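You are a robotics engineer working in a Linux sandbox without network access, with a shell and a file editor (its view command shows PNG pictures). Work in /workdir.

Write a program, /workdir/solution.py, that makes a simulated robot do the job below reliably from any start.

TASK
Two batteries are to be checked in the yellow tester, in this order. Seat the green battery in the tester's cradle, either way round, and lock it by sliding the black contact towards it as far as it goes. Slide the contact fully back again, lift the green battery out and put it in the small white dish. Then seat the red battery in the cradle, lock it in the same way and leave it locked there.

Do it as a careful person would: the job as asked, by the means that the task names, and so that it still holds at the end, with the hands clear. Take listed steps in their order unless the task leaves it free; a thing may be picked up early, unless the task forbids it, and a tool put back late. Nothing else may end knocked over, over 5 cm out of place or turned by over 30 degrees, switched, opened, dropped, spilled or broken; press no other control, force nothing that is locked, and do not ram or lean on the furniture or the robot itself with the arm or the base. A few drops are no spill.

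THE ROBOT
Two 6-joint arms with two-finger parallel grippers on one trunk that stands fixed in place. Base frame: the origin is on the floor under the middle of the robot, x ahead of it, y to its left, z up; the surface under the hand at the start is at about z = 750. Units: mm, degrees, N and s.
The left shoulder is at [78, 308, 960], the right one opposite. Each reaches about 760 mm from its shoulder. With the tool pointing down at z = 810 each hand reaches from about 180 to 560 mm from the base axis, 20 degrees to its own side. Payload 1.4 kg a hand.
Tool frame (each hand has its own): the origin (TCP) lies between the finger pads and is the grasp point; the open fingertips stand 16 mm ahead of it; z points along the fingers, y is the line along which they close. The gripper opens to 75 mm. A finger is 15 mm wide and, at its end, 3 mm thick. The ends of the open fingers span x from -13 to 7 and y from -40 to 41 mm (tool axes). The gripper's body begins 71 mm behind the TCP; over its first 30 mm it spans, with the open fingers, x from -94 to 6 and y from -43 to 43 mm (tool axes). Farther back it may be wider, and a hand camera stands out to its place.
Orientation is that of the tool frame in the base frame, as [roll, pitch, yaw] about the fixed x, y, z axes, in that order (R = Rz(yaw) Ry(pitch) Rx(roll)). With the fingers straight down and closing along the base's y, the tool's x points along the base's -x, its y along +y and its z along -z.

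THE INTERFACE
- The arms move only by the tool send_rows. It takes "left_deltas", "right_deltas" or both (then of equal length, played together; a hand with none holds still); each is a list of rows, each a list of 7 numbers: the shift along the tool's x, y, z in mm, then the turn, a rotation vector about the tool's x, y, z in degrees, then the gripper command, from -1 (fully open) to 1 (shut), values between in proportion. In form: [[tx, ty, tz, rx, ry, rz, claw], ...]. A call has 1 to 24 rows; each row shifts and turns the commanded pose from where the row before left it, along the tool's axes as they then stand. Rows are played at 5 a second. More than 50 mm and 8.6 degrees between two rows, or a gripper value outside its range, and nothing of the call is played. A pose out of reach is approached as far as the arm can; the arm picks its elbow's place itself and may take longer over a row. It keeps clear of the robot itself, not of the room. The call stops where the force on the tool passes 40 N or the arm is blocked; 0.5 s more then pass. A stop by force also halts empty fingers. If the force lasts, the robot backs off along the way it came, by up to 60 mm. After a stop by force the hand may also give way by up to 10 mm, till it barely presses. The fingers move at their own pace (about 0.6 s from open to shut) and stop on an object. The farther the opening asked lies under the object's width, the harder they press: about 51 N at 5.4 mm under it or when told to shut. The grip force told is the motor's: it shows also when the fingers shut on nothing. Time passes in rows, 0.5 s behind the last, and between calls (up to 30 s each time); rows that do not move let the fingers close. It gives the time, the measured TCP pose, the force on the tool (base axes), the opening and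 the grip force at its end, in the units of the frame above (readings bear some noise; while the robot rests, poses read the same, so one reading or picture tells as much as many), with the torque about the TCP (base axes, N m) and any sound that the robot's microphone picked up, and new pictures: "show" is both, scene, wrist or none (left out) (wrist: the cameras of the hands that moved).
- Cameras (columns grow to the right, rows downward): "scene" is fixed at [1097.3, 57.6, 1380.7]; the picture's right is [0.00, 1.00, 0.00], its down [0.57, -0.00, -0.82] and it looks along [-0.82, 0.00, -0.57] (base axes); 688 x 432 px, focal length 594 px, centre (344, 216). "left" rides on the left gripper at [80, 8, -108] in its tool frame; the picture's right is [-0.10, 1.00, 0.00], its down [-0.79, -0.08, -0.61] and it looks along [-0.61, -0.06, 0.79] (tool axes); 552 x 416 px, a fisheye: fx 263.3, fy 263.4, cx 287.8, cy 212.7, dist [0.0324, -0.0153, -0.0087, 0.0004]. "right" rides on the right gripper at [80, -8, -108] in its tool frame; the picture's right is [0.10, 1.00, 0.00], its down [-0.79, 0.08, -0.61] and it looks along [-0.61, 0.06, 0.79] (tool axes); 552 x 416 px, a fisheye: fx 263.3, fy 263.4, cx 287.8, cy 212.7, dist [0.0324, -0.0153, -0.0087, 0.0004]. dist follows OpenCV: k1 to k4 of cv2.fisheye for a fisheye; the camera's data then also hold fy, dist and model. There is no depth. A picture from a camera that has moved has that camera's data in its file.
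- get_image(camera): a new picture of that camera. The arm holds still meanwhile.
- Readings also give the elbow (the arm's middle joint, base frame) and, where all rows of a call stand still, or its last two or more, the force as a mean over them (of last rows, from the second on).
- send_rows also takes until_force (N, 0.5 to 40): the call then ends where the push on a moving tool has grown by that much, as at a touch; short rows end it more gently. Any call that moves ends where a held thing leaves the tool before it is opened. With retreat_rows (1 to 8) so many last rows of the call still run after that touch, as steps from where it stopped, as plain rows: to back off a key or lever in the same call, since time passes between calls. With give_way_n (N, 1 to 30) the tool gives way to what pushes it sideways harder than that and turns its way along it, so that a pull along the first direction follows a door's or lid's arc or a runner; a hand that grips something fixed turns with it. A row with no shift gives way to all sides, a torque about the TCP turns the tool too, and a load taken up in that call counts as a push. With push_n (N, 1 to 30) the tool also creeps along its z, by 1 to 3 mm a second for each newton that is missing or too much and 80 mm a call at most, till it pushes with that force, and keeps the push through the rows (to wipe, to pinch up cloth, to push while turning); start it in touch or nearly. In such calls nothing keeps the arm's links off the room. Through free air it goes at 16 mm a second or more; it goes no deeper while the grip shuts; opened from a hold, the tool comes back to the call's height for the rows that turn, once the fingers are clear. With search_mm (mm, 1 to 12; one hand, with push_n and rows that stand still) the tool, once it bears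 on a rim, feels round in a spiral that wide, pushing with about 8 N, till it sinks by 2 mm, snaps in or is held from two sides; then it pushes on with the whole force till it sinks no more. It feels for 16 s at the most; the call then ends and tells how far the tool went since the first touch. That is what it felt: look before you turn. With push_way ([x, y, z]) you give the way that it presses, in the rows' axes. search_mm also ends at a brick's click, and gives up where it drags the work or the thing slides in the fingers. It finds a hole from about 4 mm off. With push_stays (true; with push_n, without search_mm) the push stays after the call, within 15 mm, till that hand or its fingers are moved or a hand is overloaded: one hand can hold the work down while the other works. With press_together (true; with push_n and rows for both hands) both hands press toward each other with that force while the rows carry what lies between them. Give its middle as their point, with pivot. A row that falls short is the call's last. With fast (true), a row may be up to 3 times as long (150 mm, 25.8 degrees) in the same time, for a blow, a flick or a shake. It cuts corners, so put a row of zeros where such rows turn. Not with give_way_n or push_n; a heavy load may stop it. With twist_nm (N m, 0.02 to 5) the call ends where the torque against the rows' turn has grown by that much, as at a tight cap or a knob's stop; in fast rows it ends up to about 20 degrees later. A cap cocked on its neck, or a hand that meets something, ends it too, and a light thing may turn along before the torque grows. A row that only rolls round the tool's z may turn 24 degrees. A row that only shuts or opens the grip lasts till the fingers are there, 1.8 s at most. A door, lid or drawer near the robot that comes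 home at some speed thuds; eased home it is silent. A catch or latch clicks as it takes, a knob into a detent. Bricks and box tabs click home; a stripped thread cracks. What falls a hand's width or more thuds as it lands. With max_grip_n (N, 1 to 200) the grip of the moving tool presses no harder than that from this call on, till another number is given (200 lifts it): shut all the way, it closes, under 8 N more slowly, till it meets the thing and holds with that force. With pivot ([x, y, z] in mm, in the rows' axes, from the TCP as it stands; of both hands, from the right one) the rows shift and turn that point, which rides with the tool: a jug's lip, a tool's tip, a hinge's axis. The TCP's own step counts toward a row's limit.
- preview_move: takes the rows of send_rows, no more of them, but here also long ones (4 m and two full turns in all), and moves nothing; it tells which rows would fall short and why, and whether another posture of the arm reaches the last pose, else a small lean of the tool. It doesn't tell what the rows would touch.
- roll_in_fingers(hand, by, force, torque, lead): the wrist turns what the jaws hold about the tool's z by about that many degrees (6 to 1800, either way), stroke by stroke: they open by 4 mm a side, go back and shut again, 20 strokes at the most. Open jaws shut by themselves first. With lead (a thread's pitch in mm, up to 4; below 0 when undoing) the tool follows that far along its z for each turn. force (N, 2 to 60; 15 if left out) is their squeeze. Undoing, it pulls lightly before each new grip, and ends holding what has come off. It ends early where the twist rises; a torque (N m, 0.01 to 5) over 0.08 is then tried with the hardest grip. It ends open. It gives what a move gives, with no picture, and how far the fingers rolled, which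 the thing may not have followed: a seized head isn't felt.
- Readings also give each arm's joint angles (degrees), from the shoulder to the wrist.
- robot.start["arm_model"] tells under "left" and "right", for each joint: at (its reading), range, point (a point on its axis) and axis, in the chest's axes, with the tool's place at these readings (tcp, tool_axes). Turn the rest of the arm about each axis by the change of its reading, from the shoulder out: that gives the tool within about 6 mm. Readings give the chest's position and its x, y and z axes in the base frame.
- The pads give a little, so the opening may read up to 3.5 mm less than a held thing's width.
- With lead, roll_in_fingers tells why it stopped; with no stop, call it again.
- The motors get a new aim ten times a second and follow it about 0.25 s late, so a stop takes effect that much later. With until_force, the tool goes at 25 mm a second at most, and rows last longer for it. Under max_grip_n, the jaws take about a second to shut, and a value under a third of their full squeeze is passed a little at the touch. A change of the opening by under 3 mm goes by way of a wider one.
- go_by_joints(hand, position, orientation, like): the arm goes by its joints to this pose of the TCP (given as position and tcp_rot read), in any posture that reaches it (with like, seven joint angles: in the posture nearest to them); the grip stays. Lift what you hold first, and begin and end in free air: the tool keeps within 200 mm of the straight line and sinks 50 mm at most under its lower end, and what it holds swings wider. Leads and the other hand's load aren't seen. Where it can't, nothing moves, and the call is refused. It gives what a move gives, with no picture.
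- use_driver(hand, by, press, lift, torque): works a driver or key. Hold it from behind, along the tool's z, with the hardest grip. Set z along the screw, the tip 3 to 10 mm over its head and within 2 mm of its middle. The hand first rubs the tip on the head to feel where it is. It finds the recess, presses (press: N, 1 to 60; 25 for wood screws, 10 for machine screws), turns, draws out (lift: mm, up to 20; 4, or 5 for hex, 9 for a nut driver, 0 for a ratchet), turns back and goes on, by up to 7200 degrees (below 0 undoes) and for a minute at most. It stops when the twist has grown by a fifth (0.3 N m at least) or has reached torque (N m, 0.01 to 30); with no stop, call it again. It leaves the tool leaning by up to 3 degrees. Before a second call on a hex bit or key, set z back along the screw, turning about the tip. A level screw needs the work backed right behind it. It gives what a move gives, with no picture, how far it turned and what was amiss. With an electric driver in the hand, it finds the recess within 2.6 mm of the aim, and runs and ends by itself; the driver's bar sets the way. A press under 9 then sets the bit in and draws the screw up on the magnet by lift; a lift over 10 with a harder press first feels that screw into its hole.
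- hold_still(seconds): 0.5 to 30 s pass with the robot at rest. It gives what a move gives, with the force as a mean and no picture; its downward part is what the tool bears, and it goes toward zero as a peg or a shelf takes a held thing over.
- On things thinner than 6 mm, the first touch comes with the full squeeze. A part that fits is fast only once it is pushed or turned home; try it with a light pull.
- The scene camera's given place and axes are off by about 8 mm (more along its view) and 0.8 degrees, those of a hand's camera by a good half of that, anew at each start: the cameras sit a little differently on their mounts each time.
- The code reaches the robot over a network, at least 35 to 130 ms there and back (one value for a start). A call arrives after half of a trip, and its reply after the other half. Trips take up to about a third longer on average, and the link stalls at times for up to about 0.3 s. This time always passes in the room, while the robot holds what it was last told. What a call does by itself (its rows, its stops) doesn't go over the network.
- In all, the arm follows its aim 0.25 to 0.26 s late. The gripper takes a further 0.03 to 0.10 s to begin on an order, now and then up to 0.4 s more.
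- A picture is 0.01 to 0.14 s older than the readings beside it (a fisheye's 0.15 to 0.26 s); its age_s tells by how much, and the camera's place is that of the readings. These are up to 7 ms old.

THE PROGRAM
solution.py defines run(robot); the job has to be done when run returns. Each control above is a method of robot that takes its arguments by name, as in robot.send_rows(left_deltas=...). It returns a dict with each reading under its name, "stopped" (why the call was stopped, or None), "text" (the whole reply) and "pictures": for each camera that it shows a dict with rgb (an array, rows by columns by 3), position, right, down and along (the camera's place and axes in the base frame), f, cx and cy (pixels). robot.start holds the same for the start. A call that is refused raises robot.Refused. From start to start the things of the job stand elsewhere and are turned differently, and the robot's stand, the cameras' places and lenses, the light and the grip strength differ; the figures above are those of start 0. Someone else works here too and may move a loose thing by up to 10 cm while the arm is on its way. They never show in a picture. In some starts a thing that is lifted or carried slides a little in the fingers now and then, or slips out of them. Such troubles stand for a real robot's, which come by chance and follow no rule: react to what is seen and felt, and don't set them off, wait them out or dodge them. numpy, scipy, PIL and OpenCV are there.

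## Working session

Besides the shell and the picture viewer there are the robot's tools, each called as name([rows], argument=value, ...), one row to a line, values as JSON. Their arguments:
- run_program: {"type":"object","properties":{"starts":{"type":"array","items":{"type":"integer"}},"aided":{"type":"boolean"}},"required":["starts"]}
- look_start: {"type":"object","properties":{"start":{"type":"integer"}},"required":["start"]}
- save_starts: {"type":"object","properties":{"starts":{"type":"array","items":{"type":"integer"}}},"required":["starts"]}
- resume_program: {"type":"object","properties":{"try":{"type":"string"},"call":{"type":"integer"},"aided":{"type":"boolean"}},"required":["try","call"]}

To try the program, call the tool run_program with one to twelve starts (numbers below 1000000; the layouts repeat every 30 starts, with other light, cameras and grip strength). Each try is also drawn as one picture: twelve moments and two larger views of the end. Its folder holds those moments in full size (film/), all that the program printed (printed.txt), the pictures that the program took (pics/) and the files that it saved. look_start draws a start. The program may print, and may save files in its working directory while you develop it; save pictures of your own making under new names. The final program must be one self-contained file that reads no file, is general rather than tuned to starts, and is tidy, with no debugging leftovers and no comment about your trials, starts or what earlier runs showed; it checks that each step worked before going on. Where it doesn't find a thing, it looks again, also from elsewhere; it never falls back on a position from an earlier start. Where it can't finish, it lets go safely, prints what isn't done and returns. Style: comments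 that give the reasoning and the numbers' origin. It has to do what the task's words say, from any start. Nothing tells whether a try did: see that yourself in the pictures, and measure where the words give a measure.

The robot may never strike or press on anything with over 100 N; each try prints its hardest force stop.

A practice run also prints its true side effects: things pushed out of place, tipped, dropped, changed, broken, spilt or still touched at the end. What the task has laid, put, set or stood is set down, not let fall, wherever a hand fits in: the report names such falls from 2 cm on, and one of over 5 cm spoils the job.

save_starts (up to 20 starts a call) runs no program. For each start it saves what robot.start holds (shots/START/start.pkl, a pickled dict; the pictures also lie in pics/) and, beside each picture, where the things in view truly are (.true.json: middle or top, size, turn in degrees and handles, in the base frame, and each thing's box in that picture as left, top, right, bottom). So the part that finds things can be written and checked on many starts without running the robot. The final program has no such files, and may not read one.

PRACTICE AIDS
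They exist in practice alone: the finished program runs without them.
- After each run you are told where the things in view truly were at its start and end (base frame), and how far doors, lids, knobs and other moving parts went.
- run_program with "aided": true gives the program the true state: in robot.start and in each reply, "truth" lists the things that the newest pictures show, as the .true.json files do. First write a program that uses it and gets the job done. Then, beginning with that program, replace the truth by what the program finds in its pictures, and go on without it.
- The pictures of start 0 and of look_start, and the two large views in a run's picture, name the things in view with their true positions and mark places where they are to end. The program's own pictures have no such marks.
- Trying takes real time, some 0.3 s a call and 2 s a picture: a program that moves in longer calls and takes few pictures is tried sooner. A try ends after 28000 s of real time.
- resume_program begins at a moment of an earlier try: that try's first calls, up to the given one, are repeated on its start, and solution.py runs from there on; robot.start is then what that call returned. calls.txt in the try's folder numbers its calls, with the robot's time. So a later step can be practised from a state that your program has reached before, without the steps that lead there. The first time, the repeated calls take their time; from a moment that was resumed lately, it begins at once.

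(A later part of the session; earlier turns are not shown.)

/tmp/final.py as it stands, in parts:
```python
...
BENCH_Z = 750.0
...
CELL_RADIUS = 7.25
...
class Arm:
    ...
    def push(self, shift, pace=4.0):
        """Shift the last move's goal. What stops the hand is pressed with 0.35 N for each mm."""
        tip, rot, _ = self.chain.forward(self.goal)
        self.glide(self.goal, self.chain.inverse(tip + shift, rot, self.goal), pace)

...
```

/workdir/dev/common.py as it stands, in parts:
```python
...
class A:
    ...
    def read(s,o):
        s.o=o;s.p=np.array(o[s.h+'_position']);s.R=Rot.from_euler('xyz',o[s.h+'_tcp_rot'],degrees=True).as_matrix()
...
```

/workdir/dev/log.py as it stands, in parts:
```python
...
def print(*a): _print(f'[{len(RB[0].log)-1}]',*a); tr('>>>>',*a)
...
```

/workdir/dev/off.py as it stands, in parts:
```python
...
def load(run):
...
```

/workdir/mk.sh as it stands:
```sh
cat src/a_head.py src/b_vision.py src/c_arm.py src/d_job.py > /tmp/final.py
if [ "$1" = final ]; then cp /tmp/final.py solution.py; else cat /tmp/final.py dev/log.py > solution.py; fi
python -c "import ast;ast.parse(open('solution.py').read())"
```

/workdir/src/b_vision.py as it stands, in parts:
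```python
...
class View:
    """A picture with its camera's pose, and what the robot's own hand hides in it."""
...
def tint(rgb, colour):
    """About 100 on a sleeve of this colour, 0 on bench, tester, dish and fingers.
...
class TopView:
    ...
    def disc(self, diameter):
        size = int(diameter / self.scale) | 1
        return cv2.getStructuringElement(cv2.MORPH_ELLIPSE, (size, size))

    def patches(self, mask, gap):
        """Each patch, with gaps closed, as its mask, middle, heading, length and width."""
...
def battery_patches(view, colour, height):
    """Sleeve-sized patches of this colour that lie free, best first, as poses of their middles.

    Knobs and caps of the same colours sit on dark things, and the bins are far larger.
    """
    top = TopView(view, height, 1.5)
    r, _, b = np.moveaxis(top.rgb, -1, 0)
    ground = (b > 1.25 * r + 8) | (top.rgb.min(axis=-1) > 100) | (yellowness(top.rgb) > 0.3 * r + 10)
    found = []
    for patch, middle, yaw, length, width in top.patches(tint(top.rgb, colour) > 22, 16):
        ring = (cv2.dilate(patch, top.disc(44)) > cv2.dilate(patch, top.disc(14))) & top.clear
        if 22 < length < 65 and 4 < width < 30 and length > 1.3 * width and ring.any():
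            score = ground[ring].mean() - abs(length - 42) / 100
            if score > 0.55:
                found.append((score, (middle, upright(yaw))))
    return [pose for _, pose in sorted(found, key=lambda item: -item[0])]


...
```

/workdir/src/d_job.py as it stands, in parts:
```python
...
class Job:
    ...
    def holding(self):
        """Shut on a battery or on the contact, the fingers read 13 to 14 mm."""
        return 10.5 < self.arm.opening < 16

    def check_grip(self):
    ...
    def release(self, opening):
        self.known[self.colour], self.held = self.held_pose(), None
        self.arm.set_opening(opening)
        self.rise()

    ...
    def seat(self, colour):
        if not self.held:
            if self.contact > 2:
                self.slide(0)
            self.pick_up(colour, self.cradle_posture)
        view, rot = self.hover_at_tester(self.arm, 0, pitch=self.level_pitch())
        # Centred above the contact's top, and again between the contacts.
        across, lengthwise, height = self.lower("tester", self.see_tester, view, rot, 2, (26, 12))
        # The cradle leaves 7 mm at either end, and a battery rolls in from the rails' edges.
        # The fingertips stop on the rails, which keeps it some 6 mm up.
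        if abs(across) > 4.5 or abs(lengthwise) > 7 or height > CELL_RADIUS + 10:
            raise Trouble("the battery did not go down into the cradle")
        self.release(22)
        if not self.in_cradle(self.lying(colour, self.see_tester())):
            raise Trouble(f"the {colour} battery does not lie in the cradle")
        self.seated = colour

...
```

View /tmp/m.png

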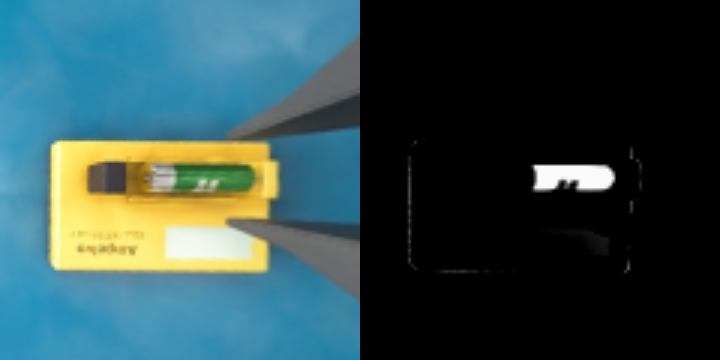

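```bash
cd /workdir && python - <<'E'
p='src/b_vision.py';s=open(p).read()
s=s.replace('''    found = []
    for patch, middle, yaw, length, width in top.patches(tint(top.rgb, colour) > 22, 16):
''','''    # Where yellow meets blue there is a thin green seam.
    tinted = cv2.morphologyEx((tint(top.rgb, colour) > 22).astype(np.uint8), cv2.MORPH_OPEN, top.disc(4))
    found = []
    for patch, middle, yaw, length, width in top.patches(tinted > 0, 16):
''')
open(p,'w').write(s)
p='src/d_job.py';s=open(p).read()
s=s.replace('''        self.release(22)
''','''        # Opened while they bear on the rails, the fingertips could slip down outside them.
        self.arm.push(2 * Z)
        self.release(20)
''')
s=s.replace('''        """Shut on a battery or on the contact, the fingers read 13 to 14 mm."""
        return 10.5 < self.arm.opening < 16
''','''        """The fingers read 13 mm on a battery, 14 on the contact, and more with a rail between."""
        return 10.5 < self.arm.opening < 14.7
''')
open(p,'w').write(s)
E
sh mk.sh; cat runs/0{07,08,09,10,11}_*/trace.txt | grep -o ' w 1[0-6]\.[0-9]' | sort | uniq -c | tr '\n' ' '
cat > dev/t_scene.py <<'E'
exec(open('dev/off.py').read())
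import json,glob
bad=0;es=[]
for n in range(40):
    st=pickle.load(open(f'shots/{n}/start.pkl','rb'));v=View(st['pictures']['scene'])
    T=json.load(open(glob.glob(f'shots/{n}/pics/*scene*.true.json')[0]));T=T if isinstance(T,list) else T.get('things',T)
    bs=[np.array(t['centre']) for t in T if t['name']=='aa battery' and t['centre'][0]<640]
    for c in('green','red'):
        P=battery_patches(v,c,BENCH_Z+CELL_RADIUS)
        e=min(np.linalg.norm(P[0][0]-b) for b in bs) if P and bs else None
        es.append(e or 0)
        if e is None or e>35 or len(P)>1: print(n,c,e,[p[0] for p in P],bs)
print(max(es))
E
python dev/t_scene.py
```

```text
      3  w 12.5       1  w 12.6       9  w 12.7      82  w 12.8     268  w 12.9     175  w 13.0      92  w 13.1      38  w 13.2      22  w 13.3       7  w 13.7      13  w 13.8     170  w 13.9     190  w 14.0      67  w 14.1       3  w 14.2 5 red 37.09582134517576 [array([357. , -86. , 757.2])] [array([480., 168., 757.]), array([ 359., -123.,  757.])]
21 green 9.857437654053415 [array([352.2, 143.2, 757.2]), array([498. , -40.1, 757.2])] [array([362., 142., 757.]), array([ 329., -265.,  757.])]
32 red 3.7334693429985397 [array([ 355.4, -189.6,  757.2]), array([601.3, -40. , 757.2])] [array([370., 178., 757.]), array([ 352., -188.,  757.])]
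34 red 4.568916720624267 [array([ 321.5, -143.2,  757.2]), array([653.6, -76.3, 757.2])] [array([524.,  -7., 757.]), array([ 326., -144.,  757.])]
37 green 8.154672583644766 [array([467.4,  52.3, 757.2]), array([533.8, -39.8, 757.2])] [array([470.,  60., 757.]), array([ 348., -200.,  757.])]
38 red 7.0029362802653745 [array([ 323. , -147.1,  757.2]), array([633.5, 575.7, 757.2])] [array([465., 216., 757.]), array([ 322., -154.,  757.])]
37.09582134517576
```

```bash
cd /workdir; ls; cat mk.sh; wc -l src/* dev/log.py; cat src/a_head.py
```

```text
dev
mk.sh
pics
runs
shots
solution.py
src
start0
tab.py
cat src/a_head.py src/b_vision.py src/c_arm.py src/d_job.py > /tmp/final.py
if [ "$1" = final ]; then cp /tmp/final.py solution.py; else cat /tmp/final.py dev/log.py > solution.py; fi
python -c "import ast;ast.parse(open('solution.py').read())"
  123 src/a_head.py
  443 src/b_vision.py
  221 src/c_arm.py
  560 src/d_job.py
   57 dev/log.py
 1404 total
"""Check two batteries in the yellow tester.

The scene camera finds the things roughly. The arms' readings are off by millimetres and
degrees, so everything fine is done with the hand cameras: each is calibrated against its own
fingers, and the tester, whose shape is known, tells where the hand truly is. Heights are
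settled by a light touch. Every step is checked in a picture before the next one begins.

Units are mm and degrees. A pose is a pair (position, rotation matrix).
"""
from collections import namedtuple
from itertools import product

import cv2
import numpy as np
from scipy.ndimage import distance_transform_edt, gaussian_filter, map_coordinates
from scipy.optimize import least_squares
from scipy.spatial.transform import Rotation

X, Y, Z = np.eye(3)
BENCH_Z = 750.0

# Tester, in its own frame: the origin is the middle of the cradle's floor, y runs from the
# sliding contact to the fixed one, z is up. Sizes are measured from close pictures.
SLAB = np.array([[-21, -60.5, -14.5], [49, 54.5, 0]])
SLAB_BEVEL = 3.3
DISPLAY = np.array([[24.6, -1.9, 0], [41.3, -1.9, 0], [41.3, 43.9, 0], [24.6, 43.9, 0]])
SLIDER = np.array([[-7.2, -43.6, 0], [7.2, -33.9, 21.6]])
SLIDER_TRAVEL = 16.0
DECK_Z = BENCH_Z + 14
RAIL_HEIGHT = 4.5

# AA cell: x runs from its middle towards the silver cap; the coloured sleeve covers the rest.
CELL_RADIUS = 7.25
CELL_ENDS = np.array([[-25.25, 0, 0], [25.25, 0, 0]])
CELL = CELL_ENDS + CELL_RADIUS * np.array([[0, -1, -1], [0, 1, 1]])
SLEEVE = np.array([-24.6, 12.7])

# Dish: the origin is the middle of its underside.
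DISH = np.array([[-37.5, -37.5, 0], [37.5, 37.5, 14]])
DISH_FLOOR = 3.5

# The fingertips stand this far ahead of the TCP and are 13 mm wide.
TIP_AHEAD = 16.0
TIP_HALF_WIDTH = 6.5
FULL_OPENING = 75.0
# A finger's outline as its camera sees it (tool axes, y counted from the pad), fitted to
# pictures at several openings: down the back, across the tip and up the pad's far edge.
FINGER = np.array([[7.1, 20.2, -42], [6.7, 7.4, -10.5], [6.6, 2.65, 16.8],
                   [5.4, 0.35, 17.8], [-6.4, -0.1, 15.7], [-34.7, 1.1, -17]])


class Trouble(Exception):
    """Something did not go as planned."""


class HeldUp(Trouble):
    """The hand has met something on its way down."""


def unit(v):
    return v / np.linalg.norm(v, axis=-1, keepdims=True)


def turn(rotvec):
    """Rotation matrix of a rotation vector in degrees."""
    return Rotation.from_rotvec(rotvec, degrees=True).as_matrix()


def rotvec_of(rot):
    return Rotation.from_matrix(rot).as_rotvec(degrees=True)


def heading(v):
    return np.degrees(np.arctan2(v[1], v[0]))


def wrap(angle, period=360.0):
    return (angle + period / 2) % period - period / 2


def upright(yaw):
    return turn(yaw * Z)


def at_height(point, height):
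    return np.array([point[0], point[1], height])


def place(pose, points):
    """Points of a thing's own frame in the frame in which the thing has this pose."""
    return pose[0] + np.asarray(points, float) @ pose[1].T


def local(pose, points):
    """The reverse of place."""
    return (points - pose[0]) @ pose[1]


def corners(box):
    return np.array(list(product(*box.T)))


def hand_points(opening):
    """Points on the outside of the fingers and the camera, in tool axes from the fingertips."""
    points = list(corners(np.array([[60, -25, -145], [100, 25, -110]])))
    for back, side in product(range(0, 88, 5), (-1, 1)):
        # A finger grows thicker at its flat face and tapers to an edge at the far side.
        thick = np.interp(back, TIP_AHEAD - FINGER[2::-1, 2], FINGER[2::-1, 1])
        long = TIP_HALF_WIDTH + 0.87 * back
        for x, y in ((TIP_HALF_WIDTH, 0), (TIP_HALF_WIDTH, thick), (-long / 2, thick / 2 + 1), (-long, 2)):
            points.append([x, side * (opening / 2 + y), -back])
    return np.array(points)


def tool_rotation(yaw, pitch=0.0, roll=0.0):
    """Fingers down, with the camera's side towards yaw.

    Pitch leans the hand to the camera's side, about the line along which the fingers close;
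    roll leans it about the axis of a battery that lies between the fingers.
    """
    return upright(yaw) @ turn(roll * X) @ turn(pitch * Y) @ np.diag([1.0, -1.0, -1.0])
```

```bash
cd /workdir; cat src/b_vision.py
```

```text
# ---------------------------------------------------------------- pictures

class View:
    """A picture with its camera's pose, and what the robot's own hand hides in it."""

    def __init__(self, picture, pose=None):
        self.rgb = gaussian_filter(picture["rgb"].astype(np.float32), (0.6, 0.6, 0))
        if pose is None:
            axes = np.column_stack([picture["right"], picture["down"], picture["along"]])
            pose = np.array(picture["position"], float), Rotation.from_matrix(axes).as_matrix()
        self.eye, self.rot = pose
        self.focal = np.array([picture["f"], picture.get("fy", picture["f"])])
        self.centre = np.array([picture["cx"], picture["cy"]])
        self.fisheye = picture.get("dist")
        self.clear = np.ones(self.rgb.shape[:2], np.uint8)

    def project(self, points):
        rays = (points - self.eye) @ self.rot
        if self.fisheye is None:
            flat = rays[..., :2] / np.maximum(rays[..., 2:], 1.0)
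        else:
            radius = np.maximum(np.linalg.norm(rays[..., :2], axis=-1, keepdims=True), 1e-9)
            angle = np.minimum(np.arctan2(radius, rays[..., 2:]), 1.5)
            bent = angle * np.polyval([*self.fisheye[::-1], 1], angle ** 2)
            flat = rays[..., :2] * bent / radius
        return flat * self.focal + self.centre

    def slid_to(self, points, height):
        """The points at another height that show at the same pixels."""
        return self.eye + (points - self.eye) * (height - self.eye[2]) / (points[..., 2:] - self.eye[2])

    def hide(self, points):
        """Mark the convex hull of these points, and 2 px around it, as hidden."""
        hull = cv2.convexHull(np.round(self.project(points)).astype(np.int32))
        cv2.fillConvexPoly(self.clear, hull, 0)
        cv2.polylines(self.clear, [hull], True, 0, 5)

    def shows(self, pixels):
        return sample(self.clear, pixels, order=0) > 0

    def colours(self, points):
        """The colours seen at those of the points that are not hidden."""
        pixels = self.project(points)
        pixels = pixels[self.shows(pixels)]
        return np.column_stack([sample(self.rgb[..., k], pixels) for k in range(3)])


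def sample(image, pixels, order=1):
    return map_coordinates(image, [pixels[..., 1], pixels[..., 0]], order=order)


def yellowness(rgb):
    return np.minimum(rgb[..., 0], rgb[..., 1]) - rgb[..., 2]


def whiteness(rgb):
    """High on the dish. Glare makes the bench as bright, but leaves it bluish."""
    return 0.5 * rgb.min(axis=-1) - np.ptp(rgb, axis=-1) + np.minimum(rgb[..., 0] - rgb[..., 2], 0) / 2


def darkness(rgb):
    return 255 - rgb.max(axis=-1)


def tint(rgb, colour):
    """About 100 on a sleeve of this colour, 0 on bench, tester, dish and fingers.

    Ratios are used because the hand shades the battery and the light differs.
    """
    r, g, b = np.moveaxis(rgb, -1, 0)
    if colour == "green":
        lead = (g - np.maximum(r, b)) / (g + 20) - 0.03
    else:
        lead = (r - np.maximum(g, b) - np.maximum(g - b, 0)) / (r + 20) - 0.05
    return 100 * np.clip(lead / 0.3, 0, 1)


# ---------------------------------------------------------------- fitting outlines

# Points on a thing's outline (its own frame) with their tangents, the direction in which the
# picture's value falls, and how each point moves with the thing's one free measure.
Outline = namedtuple("Outline", "points tangents outward free")
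Fit = namedtuple("Fit", "position rot measure support seen")


def join(parts):
    return Outline(*(np.vstack(column) for column in zip(*parts)))


def line(start, end, count, outward, trim=0.0, free=0.0):
    tangent = unit(np.subtract(end, start))
    points = np.linspace(start + trim * tangent, end - trim * tangent, count)
    return Outline(points, *(np.broadcast_to(v, points.shape) for v in (tangent, outward, free)))


def box_outline(box, bevel, eye, counts, trim, sign=1.0, free=0.0):
    """Silhouette of a bevelled box: the edges between a face that is seen and one that is not."""
    low, high = box[0] + bevel, box[1] - bevel
    parts = []
    for axis, count in enumerate(counts):
        i, j = (axis + 1) % 3, (axis + 2) % 3
        for side_i, side_j in ((-1, -1), (-1, 1), (1, -1), (1, 1)):
            side = side_i * np.eye(3)[i] + side_j * np.eye(3)[j]
            start, end = np.where(side > 0, high, low), np.where(side < 0, low, high)
            facing = side * (eye - start) > 0
            if facing[i] != facing[j]:
                normal = unit(np.cross(end - start, start - eye))
                normal *= np.sign(normal @ side)
                parts.append(line(start + bevel * normal, end + bevel * normal, count,
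                                  sign * normal, trim, free))
    return join(parts)


def slab_outline(eye, _):
    return box_outline(SLAB, SLAB_BEVEL, eye, (18, 28), 3)


def deck_outline(eye, _):
    """Slab and display: the part of the tester that does not move."""
    parts = [slab_outline(eye, _)]
    for start, end, count in zip(DISPLAY, np.roll(DISPLAY, -1, axis=0), (6, 12, 6, 12)):
        parts.append(line(start, end, count, unit(np.cross(Z, end - start)), 2))
    return join(parts)


def slider_outline(eye, travel):
    return box_outline(SLIDER + travel * Y, 0.6, eye, (8, 4, 5), 1.5, free=Y)


def finger_outline(opening):
    parts = []
    for side in (-1, 1):
        bends = (FINGER + opening / 2 * Y) * [1, side, 1]
        outwards = (side * Y, side * Y, X, -side * Y, -side * Y)
        for start, end, count, outward in zip(bends, bends[1:], (6, 10, 2, 4, 10), outwards):
            trim = np.linalg.norm(end - start) * (0.4 if count == 2 else 0.15)
            parts.append(line(start, end, count, outward, trim))
    return join(parts)


def sleeve_outline(eye, thinning):
    """The sleeve's two flanks and the visible halves of its rims.

    The glossy flanks mirror their surroundings, so they look thinner than they are by a free
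    amount.
    """
    up = unit(eye * [0, 1, 1])
    across = np.cross(X, up)
    parts = []
    for side in (-across, across):
        flank = (CELL_RADIUS - thinning) * side
        parts.append(line(SLEEVE[0] * X + flank, SLEEVE[1] * X + flank, 14, side, 2, -side))
    angle = np.radians(np.linspace(-50, 50, 9))[:, None]
    radial = np.cos(angle) * up + np.sin(angle) * across
    for end in SLEEVE:
        parts.append(Outline(end * X + CELL_RADIUS * radial, np.cross(X, radial),
                             np.tile(np.sign(end) * X, (9, 1)), np.zeros((9, 3))))
    return join(parts)


def dish_outline(eye, _):
    return box_outline(DISH, 2, eye, (14, 14), 7)


def find_edges(view, image, outline, position, rot, reach, contrast):
    """Look across the projected outline for the steepest fall within reach pixels.

    Gives the edges' pixels, the directions of search, which edges were found and which of the
    outline's points are in sight at all.
    """
    def pixels(shift):
        return view.project((outline.points + shift) @ rot.T + position)

    at = pixels(0)
    along = unit(pixels(0.1 * outline.tangents) - at)
    across = along[:, ::-1] * [1, -1]
    across *= np.sign(np.sum(across * (pixels(0.1 * outline.outward) - at), axis=1))[:, None]
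    steps = np.arange(-reach - 2, reach + 2.01, 0.5)
    track = at[:, None] + steps[:, None] * across[:, None]
    profile = np.mean([sample(image, track + k * along[:, None]) for k in (-1, 0, 1)], axis=0)
    clear = view.shows(track)
    fall = (profile[:, :-6] - profile[:, 6:]) * (clear[:, :-6] & clear[:, 6:])
    steps = steps[3:-3]
    # Of two like edges the nearer one is preferred.
    best = np.argmax((fall * (1 - 0.4 * np.abs(steps) / reach))[:, 1:-1], axis=1) + 1
    before, peak, after = (fall[np.arange(len(fall)), best + k] for k in (-1, 0, 1))
    vertex = 0.5 * (before - after) / np.minimum(before - 2 * peak + after, -1e-6)
    offset = steps[best] + 0.5 * np.clip(vertex, -2, 2)
    seen = view.shows(at)
    return at + offset[:, None] * across, across, seen & (peak > contrast), seen


def fit_outline(view, image, shape, pose, sigma, reaches, contrast, measure=0.0):
    """Move a shape from a guessed pose onto the picture's edges, searching ever less widely.

    sigma is the guess's uncertainty: shifts along and turns about the shape's own axes, then
    its free measure. The result's support is the share of the outline in sight that lies
    within a pixel of an edge.
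    """
    sigma = np.maximum(sigma, 1e-3)

    def placed(state):
        change = state * sigma
        return pose[0] + pose[1] @ change[:3], pose[1] @ turn(change[3:6]), measure + change[6]

    state = np.zeros(7)
    for reach in reaches:
        position, rot, size = placed(state)
        outline = shape((view.eye - position) @ rot, size)
        edges, across, found, seen = find_edges(view, image, outline, position, rot, reach, contrast)
        noise = max(0.4, reach / 6)

        def misses(trial):
            new_position, new_rot, new_size = placed(trial)
            points = (outline.points + (new_size - size) * outline.free) @ new_rot.T + new_position
            return np.sum((view.project(points) - edges) * across, axis=1)[found]

        def cost(trial):
            # Cauchy's loss on the edges, so that wrong ones hardly pull; the guess is Gaussian.
            miss = misses(trial) / noise
            return np.concatenate([np.sign(miss) * np.sqrt(np.log1p(miss ** 2)), trial])

        state = least_squares(cost, state, x_scale=1 / np.maximum(sigma, 1), max_nfev=20).x
    support = np.sum(np.abs(misses(state)) < 1.0) / max(seen.sum(), 1)
    return Fit(*placed(state), support, seen.mean())


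# ---------------------------------------------------------------- finding things on the bench

class TopView:
    """A picture redrawn as a plan of the bench at one height, as far as the arms can reach."""

    CORNER = np.array([170.0, -600.0])
    EXTENT = (560, 1200)

    def __init__(self, view, height, scale):
        self.view, self.height, self.scale = view, height, scale
        rows, columns = np.indices([int(size / scale) for size in self.EXTENT])
        pixels = view.project(self.point(np.stack([columns, rows], axis=-1))).astype(np.float32)
        self.rgb = cv2.remap(view.rgb, pixels, None, cv2.INTER_LINEAR)
        self.clear = cv2.remap(view.clear, pixels, None, cv2.INTER_NEAREST) > 0

    def point(self, cells):
        flat = self.CORNER + np.asarray(cells)[..., ::-1] * self.scale
        return np.concatenate([flat, np.full(flat.shape[:-1] + (1,), self.height)], axis=-1)

    def cell(self, points):
        return (points[..., :2] - self.CORNER)[..., ::-1] / self.scale

    def disc(self, diameter):
        size = int(diameter / self.scale) | 1
        return cv2.getStructuringElement(cv2.MORPH_ELLIPSE, (size, size))

    def patches(self, mask, gap):
        """Each patch, with gaps closed, as its mask, middle, heading, length and width."""
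        mask = cv2.morphologyEx((mask & self.clear).astype(np.uint8), cv2.MORPH_CLOSE, self.disc(gap))
        for contour in cv2.findContours(mask, cv2.RETR_EXTERNAL, cv2.CHAIN_APPROX_SIMPLE)[0]:
            if cv2.contourArea(contour) * self.scale ** 2 < 80:
                continue
            frame = self.point(cv2.boxPoints(cv2.minAreaRect(contour)))
            short, long = sorted(np.diff(frame[:3], axis=0), key=np.linalg.norm)
            patch = cv2.drawContours(np.zeros_like(mask), [contour], 0, 1, -1)
            yield patch, frame.mean(axis=0), heading(long), np.linalg.norm(long), np.linalg.norm(short)


class Surroundings:
    """The room around a lying battery: all in a hand's view that is not blue bench is in the way.

    What stands behind the battery, other than tester and dish, counts as high as the bins at
    the back of the bench. Snags are places where a fingertip has been held up before.
    """

    LOW_Z, HIGH_Z = DECK_Z + 4, BENCH_Z + 55

    def __init__(self, view, battery, floor, dish, snags):
        self.floor = floor
        self.top = top = TopView(view, BENCH_Z, 1.5)
        self.places = top.point(np.moveaxis(np.indices(top.clear.shape)[::-1], 0, -1))
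        r, g, b = np.moveaxis(top.rgb, -1, 0)
        near_dish = self.distance(dish[0]) < 70 if dish else np.zeros_like(top.clear)
        # Glare washes the blue out, so away from the dish the brightest spots need none.
        blue = np.where(near_dish, 0.12 * r + 10, np.interp(r, [0, 150, 230], [10, 28, -15]))
        bare = (b - r > blue) & (g - r > blue / 2) & (b > 0.92 * g)
        high = (self.places[..., 0] > battery[0][0]) & ~near_dish & (yellowness(top.rgb) < 0.25 * r)
        # 0 is bare, 1 low and 2 high; what the hand hides is like the nearest place in sight.
        kind = (~bare * (1 + high)).astype(np.uint8)
        shadow = top.cell(view.slid_to(place(battery, corners(1.1 * CELL)), BENCH_Z))
        cv2.fillConvexPoly(kind, cv2.convexHull(np.round(shadow).astype(np.int32)), 0)
        kind = kind[tuple(distance_transform_edt(~top.clear, return_distances=False, return_indices=True))]
        kind = cv2.morphologyEx(kind, cv2.MORPH_OPEN, top.disc(8))
        for snag in snags:
            kind[self.distance(snag) < 4] = 2
        self.to_any, self.to_high = (self.signed_distance(kind >= least) for least in (1, 2))

    def distance(self, point):
        return np.linalg.norm((self.places - point)[..., :2], axis=-1)

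    def signed_distance(self, mask):
        return self.top.scale * (distance_transform_edt(~mask) - distance_transform_edt(mask))

    def room(self, points):
        """The least gap, sideways, between these points and anything as high as they are."""
        cells = self.top.cell(points)
        low = (points[:, 2] < self.LOW_Z) & (self.floor == BENCH_Z)
        gaps = np.where(low, sample(self.to_any, cells), sample(self.to_high, cells))
        return gaps[points[:, 2] < self.HIGH_Z].min()

    def open_place(self, near):
        """A place on the bench, not far off, with room for the whole hand."""
        score = np.minimum(self.to_any, 60) - 0.4 * self.distance(near)
        return self.places[np.unravel_index(score.argmax(), score.shape)]


def fit_tester(view, pose, tilt=0.15):
    """The tester's pose, from a guess that is good to 15 mm and to tilt degrees of lean.

    From close by a lean looks much like a shift, so it is left free only in a first look.
    """
    image = yellowness(view.rgb)
    height = 3 + 3 * tilt
    pose = fit_outline(view, image, slab_outline, pose, [12, 12, height, tilt, tilt, 4, 0],
                       (20, 14, 8), 30)[:2]
    fit = fit_outline(view, image, deck_outline, pose, [6, 6, height, tilt, tilt, 3, 0],
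                      (8, 4, 2, 2), 30)
    return fit if fit.support > 0.65 and fit.seen > 0.3 else None


def find_tester(view):
    """The yellow slab of the right size; its display tells which way round it stands."""
    top = TopView(view, DECK_Z - 3, 1.5)
    yellow = yellowness(top.rgb) > 0.25 * top.rgb.max(axis=-1) + 10
    fits = []
    for _, middle, yaw, length, width in top.patches(yellow, 6):
        if 80 < length < 160 and 45 < width < 110:
            for rot in (upright(yaw - 90), upright(yaw + 90)):
                origin = middle + 3 * Z - rot @ (SLAB.mean(axis=0) * [1, 1, 0])
                fit = fit_tester(view, (origin, rot), tilt=3.0)
                if fit:
                    display = view.colours(place(fit, (DISPLAY + DISPLAY.mean(axis=0)) / 2))
                    if len(display) and np.median(yellowness(display) / display.max(axis=1)) < 0.3:
                        fits.append(fit)
    return max(fits, key=lambda fit: fit.support, default=None)


def slider_travel(view, tester):
    """How far the contact stands from its back stop, or None if it does not show clearly."""
    image = darkness(view.rgb)
    fits = [fit_outline(view, image, slider_outline, tester, [0.5, 0.2, 0.3, 0, 0, 0, 6],
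                        (8, 4, 2), 30, guess) for guess in (1, 8, 15)]
    fit = max(fits, key=lambda fit: fit.support)
    return fit.measure if fit.support > 0.55 and fit.seen > 0.2 else None


def shows_reading(view, tester):
    """Whether the display bears digits, which darken a fifth of it when a battery is locked in."""
    low, high = DISPLAY[0] + 2.5, DISPLAY[2] - 2.5
    inside = [[x, y, 0] for x in np.arange(low[0], high[0]) for y in np.arange(low[1], high[1])]
    bright = view.colours(place(tester, inside)).max(axis=1)
    return len(bright) > 0.3 * len(inside) and np.mean(bright < 0.7 * np.percentile(bright, 85)) > 0.05


def battery_patches(view, colour, height):
    """Sleeve-sized patches of this colour that lie free, best first, as poses of their middles.

    Knobs and caps of the same colours sit on dark things, and the bins are far larger.
    """
    top = TopView(view, height, 1.5)
    r, _, b = np.moveaxis(top.rgb, -1, 0)
    ground = (b > 1.25 * r + 8) | (top.rgb.min(axis=-1) > 100) | (yellowness(top.rgb) > 0.3 * r + 10)
    # Where yellow meets blue there is a thin green seam.
    tinted = cv2.morphologyEx((tint(top.rgb, colour) > 22).astype(np.uint8), cv2.MORPH_OPEN, top.disc(4))
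    found = []
    for patch, middle, yaw, length, width in top.patches(tinted > 0, 16):
        ring = (cv2.dilate(patch, top.disc(44)) > cv2.dilate(patch, top.disc(14))) & top.clear
        if 22 < length < 65 and 4 < width < 30 and length > 1.3 * width and ring.any():
            score = ground[ring].mean() - abs(length - 42) / 100
            if score > 0.55:
                found.append((score, (middle, upright(yaw))))
    return [pose for _, pose in sorted(found, key=lambda item: -item[0])]


def fit_battery(view, colour, pose, sigma):
    """A battery's pose; sigma is for shifts along, across and up, and for dip and heading."""
    fit = fit_outline(view, tint(view.rgb, colour), sleeve_outline, pose,
                      [*sigma[:3], 0, *sigma[3:], 0.5], (12, 8, 4, 2), 20, 1.0)
    return fit if fit.support > 0.55 and fit.seen > 0.2 else None


def cap_first(view, battery):
    """The battery's pose, turned about the sleeve's middle if the cap is at its other end.

    The cap is grey; beyond the bare end lie the blue bench, the yellow deck or the black contact.
    """
    middle = place(battery, SLEEVE.mean() * X)
    poses = [(middle - SLEEVE.mean() * rot[:, 0], rot) for rot in (battery[1], battery[1] @ upright(180))]

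    def silver(pose):
        up = unit(local(pose, view.eye) * [0, 1, 1])
        rgb = view.colours(place(pose, [(SLEEVE[1] + along) * X + CELL_RADIUS * turn(angle * X) @ up
                                        for along in range(2, 10) for angle in (-25, 0, 25)]))
        if not len(rgb):
            return 0.5
        bright = rgb.max(axis=1)
        return np.mean((1 - np.ptp(rgb, axis=1) / (bright + 10)) * np.clip(bright / 70, 0, 1))

    return max(poses, key=silver)


def fit_dish(view, pose):
    fit = fit_outline(view, whiteness(view.rgb), dish_outline, pose, [8, 8, 3, 0.3, 0.3, 6, 0],
                      (14, 8, 4, 2), 15)
    return fit if fit.support > 0.6 and fit.seen > 0.4 else None


def find_dish(view):
    """The square of the dish's size that is whiter than the bench on all four sides."""
    top = TopView(view, BENCH_Z + 10, 2.0)
    white = whiteness(top.rgb)
    clear = top.clear.astype(np.float32)
    offsets = np.stack(np.mgrid[-34:35, -34:35], axis=-1) * top.scale

    def mean_over(region):
        kernel = (region / region.sum()).astype(np.float32)
        share = cv2.filter2D(clear, -1, kernel)
        return np.where(share > 0.3, cv2.filter2D(white * clear, -1, kernel) / (share + 1e-6), np.nan)

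    # A dish is 14 mm deep, so a slanting view smears its outline by some 6 mm either way.
    best = 20, None
    for yaw in np.arange(0, 90, 7.5):
        contrasts = []
        for side in range(4):
            out, along = np.moveaxis(offsets @ upright(yaw + 90 * side)[:2, :2], -1, 0)
            band = np.abs(along) < 30
            contrasts.append(mean_over(band & (out > 22) & (out < 37))
                             - mean_over(band & (out > 40) & (out < 50)))
        score = np.nan_to_num(0.7 * np.min(contrasts, axis=0) + 0.3 * np.mean(contrasts, axis=0))
        score[np.nan_to_num(np.min(contrasts, axis=0)) < 12] = 0
        row, column = np.unravel_index(score.argmax(), score.shape)
        if score[row, column] > best[0]:
            best = score[row, column], (top.point([column, row]) - 10 * Z, upright(yaw))
    return best[1]
```

```bash
cd /workdir; cat src/c_arm.py; cat dev/log.py
```

```text
# ---------------------------------------------------------------- the arms

class Chain:
    """An arm's kinematics, from the robot's own model, with the fingertips as its end."""

    def __init__(self, start, side):
        model = start["arm_model"][side]
        chest, axes = np.array(start["chest position"]), np.array(start["chest axes"])
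        self.used = np.linalg.norm(model["axis"], axis=1) > 0.5
        self.home = np.array(model["at"])[self.used]
        self.limits = np.array(model["range"])[self.used]
        self.points = np.array(model["point"])[self.used] @ axes + chest
        self.axes = unit(np.array(model["axis"])[self.used] @ axes)
        self.rot = Rotation.from_matrix((np.array(model["tool_axes"]) @ axes).T).as_matrix()
        self.tip = np.array(model["tcp"]) @ axes + chest + TIP_AHEAD * self.rot[:, 2]

    def forward(self, joints):
        """The fingertips' pose, and the Jacobian per degree with 1 degree counted as 4 mm."""
        rot, shift, points, axes = np.eye(3), np.zeros(3), [], []
        for point, axis, step in zip(self.points, self.axes, turn(self.axes * (joints - self.home)[:, None])):
            points.append(rot @ point + shift)
            axes.append(rot @ axis)
            shift, rot = shift + rot @ (point - step @ point), rot @ step
        tip, axes = rot @ self.tip + shift, np.array(axes)
        return tip, rot @ self.rot, np.vstack([np.radians(np.cross(axes, tip - points)).T, 4 * axes.T])

    def inverse(self, tip, rot, seed, margin=1.0):
        """Joint angles for a pose, at least margin degrees from their ends, or None."""
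        joints = np.array(seed, float)
        for _ in range(40):
            at, turned, jacobian = self.forward(joints)
            miss = np.concatenate([tip - at, 4 * rotvec_of(rot @ turned.T)])
            if np.linalg.norm(miss) < 0.05:
                joints[-1] = wrap(joints[-1])
                inside = (joints > self.limits[:, 0] + margin) & (joints < self.limits[:, 1] - margin)
                return joints if inside.all() else None
            step = np.linalg.solve(jacobian.T @ jacobian + 0.005 * np.eye(6), jacobian.T @ miss)
            joints += step * min(1, 25 / np.abs(step).max())
            joints[2] = np.clip(joints[2], 8, 170)  # keeps the elbow up
        return None


class Arm:
    """Moves the middle between one hand's fingertips to true poses, and looks with that hand."""

    # Friction holds each joint back by about this many degrees behind its command (measured
    # by moving to and fro), so the command is led by as much in the direction of travel.
    SLACK = np.array([0.15, 0.8, 0.45, 0.28, 0.3, 0.33])

    def __init__(self, robot, side):
        self.robot, self.side = robot, side
        self.chain = Chain(robot.start, side)
        # What the readings lack to the truth: a height and a lean, both learnt from the tester.
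        self.error_shift, self.error_rot = np.zeros(3), np.eye(3)
        self.levelled = False
        self.note(robot.start)
        # Joint angles: goal is where the last move was to end, aim the command that led it.
        self.goal = self.aim = self.joints
        self.opening_asked = self.opening
        picture = robot.start["pictures"][side]
        given = View(picture)
        self.given_mount = local(self.pose, given.eye), self.rot.T @ given.rot
        self.mount, self.mount_support = self.given_mount, 0.0
        self.calibrate(picture)

    def note(self, reply):
        self.read_rot = Rotation.from_euler("xyz", reply[f"{self.side}_tcp_rot"], degrees=True).as_matrix()
        self.read_tip = np.array(reply[f"{self.side}_position"]) + TIP_AHEAD * self.read_rot[:, 2]
        self.opening = reply[f"{self.side}_gripper_width"]
        # The pose is read more finely than the joints.
        coarse = np.array(reply[f"{self.side}_joint angles"])[self.chain.used]
        fine = self.chain.inverse(self.read_tip, self.read_rot, coarse, margin=-5)
        self.joints = coarse if fine is None else fine

    @property
    def tip(self):
        return self.read_tip + self.error_shift

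    @property
    def rot(self):
        return self.error_rot @ self.read_rot

    @property
    def pose(self):
        return self.tip, self.rot

    @property
    def sole(self):
        """The height of the fingertips' lowest corner."""
        return self.tip[2] - 0.7 - TIP_HALF_WIDTH * abs(self.rot[2, 0])

    def calibrate(self, picture):
        """Find how the camera sits on the hand from where the fingers show in its picture."""
        view = View(picture, self.given_mount)
        outline = finger_outline(self.opening)
        # The guess turns about the camera, which sits off by some 3.5 mm and 0.3 degrees.
        outline = outline._replace(points=outline.points - TIP_AHEAD * Z - view.eye)
        fit = fit_outline(view, darkness(view.rgb), lambda *_: outline, (view.eye, np.eye(3)),
                          [3.5, 3.5, 3.5, 0.3, 0.3, 0.3, 0], (14, 10, 6, 3, 2, 2), 12)
        if fit.support > self.mount_support:
            self.mount = view.eye + local(fit, view.eye), fit.rot.T @ view.rot
            self.mount_support = fit.support

    def picture(self):
        return self.robot.get_image(camera=self.side)["pictures"][self.side]

    def view(self, picture):
        view = View(picture, (place(self.pose, self.mount[0]), self.rot @ self.mount[1]))
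        # Each finger as two convex pieces, and the gripper's body behind them (tool axes).
        root = np.array([[7, 36, -72], [7, 0, -72], [-75, 0, -66]])
        pieces = [(piece + self.opening / 2 * Y) * [1, side, 1] for side in (-1, 1)
                  for piece in (FINGER[1:], np.vstack([FINGER[[0, 1, 5]], root]))]
        pieces.append([[x, y, -68] for x in (-94, 8) for y in range(-60, 61, 20)]
                      + [[30, -40, -94], [30, 40, -94]])
        for piece in pieces:
            view.hide(place(self.pose, piece - TIP_AHEAD * Z))
        return view

    def level(self, tester):
        """Learn the readings' error from the tester, which stands flat; gives its true pose."""
        lean = turn(np.degrees(np.cross(tester.rot[:, 2], Z)))
        origin = self.tip + lean @ (tester.position - self.tip)
        lift = (DECK_Z - origin[2]) * Z
        self.error_rot, self.error_shift = lean @ self.error_rot, self.error_shift + lift
        self.levelled = True
        return origin + lift, upright(heading(lean @ tester.rot[:, 0]))

    def solve(self, tip, rot, margin=1.0):
        """Joint angles for a true pose, or None."""
        return self.chain.inverse(tip - self.error_shift, self.error_rot.T @ rot, self.joints, margin)

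    def move(self, tip, rot=None, opening=None, pace=25.0):
        """Go straight through free air to a pose, pace mm a row."""
        first, last = self.joints, self.solve(tip, self.rot if rot is None else rot)
        lead = self.glide(first, last, pace, opening)
        # In free air the joints lag by friction alone, which tells where the robot's own
        # command lies and keeps the reckoned one from drifting away from it.
        moved = np.abs(self.joints - first) > 1.0
        likely = np.where(moved, lead, np.clip(self.aim - self.joints, -self.SLACK, self.SLACK))
        self.aim = self.aim + 0.25 * (self.joints + likely - self.aim)

    def push(self, shift, pace=4.0):
        """Shift the last move's goal. What stops the hand is pressed with 0.35 N for each mm."""
        tip, rot, _ = self.chain.forward(self.goal)
        self.glide(self.goal, self.chain.inverse(tip + shift, rot, self.goal), pace)

    def glide(self, first, last, pace, opening=None):
        """Lead the joints from first to last, the fingertips going straight; gives the lead."""
        if last is None:
            raise Trouble(f"the {self.side} hand cannot reach that far")
        start, end = self.chain.forward(first)[0], self.chain.forward(last)[0]
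        count = 2 + int(1.3 * max(np.linalg.norm(end - start) / pace, np.abs(last - first).max() / 5))
        lead = np.clip(self.aim - first, -self.SLACK, self.SLACK)
        self.goal, aims = first, []
        for share in np.arange(1, count + 1) / count:
            share -= 0.05 * np.sin(2 * np.pi * share)  # a soft start and end
            # The joints' own way decides which way round the wrist turns.
            between = first + share * (last - first)
            straight = self.chain.inverse(start + share * (end - start),
                                          self.chain.forward(between)[1], between)
            before, self.goal = self.goal, between if straight is None else straight
            lead = np.clip(lead + 10 * (self.goal - before), -self.SLACK, self.SLACK)
            aims.append(self.goal + lead)
        self.play(aims, opening)
        return lead

    def play(self, aims, opening=None):
        """Send joint commands as rows."""
        if opening is not None:
            self.opening_asked = opening
        claw = float(np.clip(1 - 2 * self.opening_asked / FULL_OPENING, -1, 1))
        rows = [[*row, claw] for start, end in zip([self.aim] + aims, aims)
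                for row in self.rows_between(start, end)]
        self.aim = aims[-1]
        for k in range(0, len(rows), 24):
            reply = self.robot.send_rows(**{f"{self.side}_deltas": rows[k:k + 24]})
            self.note(reply)
            if reply["stopped"] or any("out of reach" in key for key in reply):
                self.goal = self.aim = self.joints
                raise Trouble(f"the {self.side} arm's move ended early: {reply['stopped'] or 'out of reach'}")

    def rows_between(self, start, end):
        """One row from one joint command to the next, or several if that would be too long."""
        (tip, rot, _), (new_tip, new_rot, _) = self.chain.forward(start), self.chain.forward(end)
        shift = (new_tip - tip - TIP_AHEAD * (new_rot - rot)[:, 2]) @ rot
        twist = rotvec_of(rot.T @ new_rot)
        if np.linalg.norm(shift) < 45 and np.linalg.norm(twist) < 8:
            return [shift.tolist() + twist.tolist()]
        middle = (start + end) / 2
        return self.rows_between(start, middle) + self.rows_between(middle, end)

    def settle(self, tip, rot, opening=None, pace=8.0):
        """Move to a pose and, if friction left the hand beside it, nudge it the rest."""
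        for _ in range(3):
            self.move(tip, rot, opening, pace)
            miss = np.linalg.norm((tip - self.tip) * [1, 1, 0.6])
            if miss < 2.0:
                return
            if miss > 7.0:
                raise HeldUp(f"the {self.side} hand is held up")
            pace = 1.5

    def touch(self, point, rot):
        """Go down through a point until the hand is held up, then stop pressing."""
        self.glide(self.joints, self.solve(point - 8 * Z, rot), 4.0)
        for _ in range(4):
            # In free air the hand ends within 2.5 mm of its goal.
            if self.read_tip[2] - self.chain.forward(self.goal)[0][2] > 4.5:
                break
            self.push(-6 * Z)
        self.ease()

    def ease(self):
        """Take the push off whatever is touched, by commanding the joints to where they are."""
        self.play([(self.aim + self.joints) / 2, self.joints])
        self.goal = self.aim

    def set_opening(self, opening):
        self.play([self.aim] * 3, opening)




import pickle, traceback, time
np.set_printoptions(precision=1, suppress=True, linewidth=200)
class Log:
    def __init__(s,robot):
        s.r=robot; s.start=robot.start; s.Refused=robot.Refused; s.log=[('start',{},robot.start)]; s.state={}; s.job=None
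    def __getattr__(s,n):
        f=getattr(s.r,n)
        def g(**k):
            o=f(**k); s.log.append((n,k,o))
            if n=='get_image' and s.job:
                j=s.job;s.state[len(s.log)-1]=dict(known={a:(None if b is None else tuple(b[:2])) for a,b in j.known.items()},held=j.held,colour=j.colour,contact=j.contact,arms={a.side:(a.error_shift.copy(),a.error_rot.copy(),a.mount) for a in j.arms})
            return o
        return g
    def save(s):
        pickle.dump(s.log,open('log.pkl','wb'));pickle.dump(s.state,open('state.pkl','wb'));open('trace.txt','w').write('\n'.join(TR)+'\n')
TR=[];RB=[None]
def tr(*a): TR.append(f'{len(RB[0].log)-1:3d} '+' '.join(str(round(float(x),2)) if isinstance(x,(float,np.floating)) else str(x) for x in a))
_print=print
def print(*a): _print(f'[{len(RB[0].log)-1}]',*a); tr('>>>>',*a)
_glide=Arm.glide
def glide(s,first,last,pace,opening=None):
    try: return _glide(s,first,last,pace,opening)
    finally:
        if last is not None:
            t,r,_=s.chain.forward(last);o=RB[0].log[-1][2]
            tr('   ',s.side[0],'to',t+s.error_shift,'err',s.read_tip-t,'rot',rotvec_of(s.read_rot@r.T),'w',s.opening,'t',o.get('time_s'),{k:v for k,v in o.items() if 'sound' in k or 'hear' in k} or '')
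Arm.glide=glide
def wrapfit(name):
    f=globals()[name]
    def g(*a,**k):
        r=f(*a,**k)
        if isinstance(r,Fit): tr(name,r.position,'yaw',round(heading(r.rot[:,0]),1),'dip',round(pitch_of(r.rot),1),'sup',r.support,'seen',r.seen)
        elif name=='posture': pass
        else: tr(name,r if r is None or np.isscalar(r) else [x[0] for x in r] if isinstance(r,list) else (r[0],round(heading(r[1][:,0]))))
        return r
    globals()[name]=g
for _n in ('fit_tester','fit_battery','fit_dish','slider_travel','find_dish','battery_patches','cap_first','shows_reading'): wrapfit(_n)
def wrapm(name):
    f=getattr(Job,name)
    def g(s,*a,**k):
        RB[0].job=s
        if not name.startswith('see') and name!='travel': tr('==',name,[x for x in a if isinstance(x,(str,int,float))])
        r=f(s,*a,**k)
        if name=='see_tester': tr('  tip in T',local(s.known['tester'],s.arm.tip),'err',s.arm.error_shift[2],rotvec_of(s.arm.error_rot))
        if name=='see_held': tr('  held',s.held[0],s.held[1][:,0].round(2).tolist())
        if name=='travel': a=s.arm;tr('  posture yaw',round(heading(a.rot[:,0])),'pitch',round(pitch_of(a.rot)),'roll',round(np.degrees(a.rot[2,1])),'q',a.joints.round())
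        return r
    setattr(Job,name,g)
for _n in ('seat','slide','put_in_dish','pick_up','grip_battery','pull_clear','shut_on','release','recover','see_tester','see_held','travel'): wrapm(_n)
_run=run
def run(robot):
    robot=RB[0]=Log(robot)
    try: _run(robot)
    except Exception: _print(traceback.format_exc())
    finally: robot.save()
```

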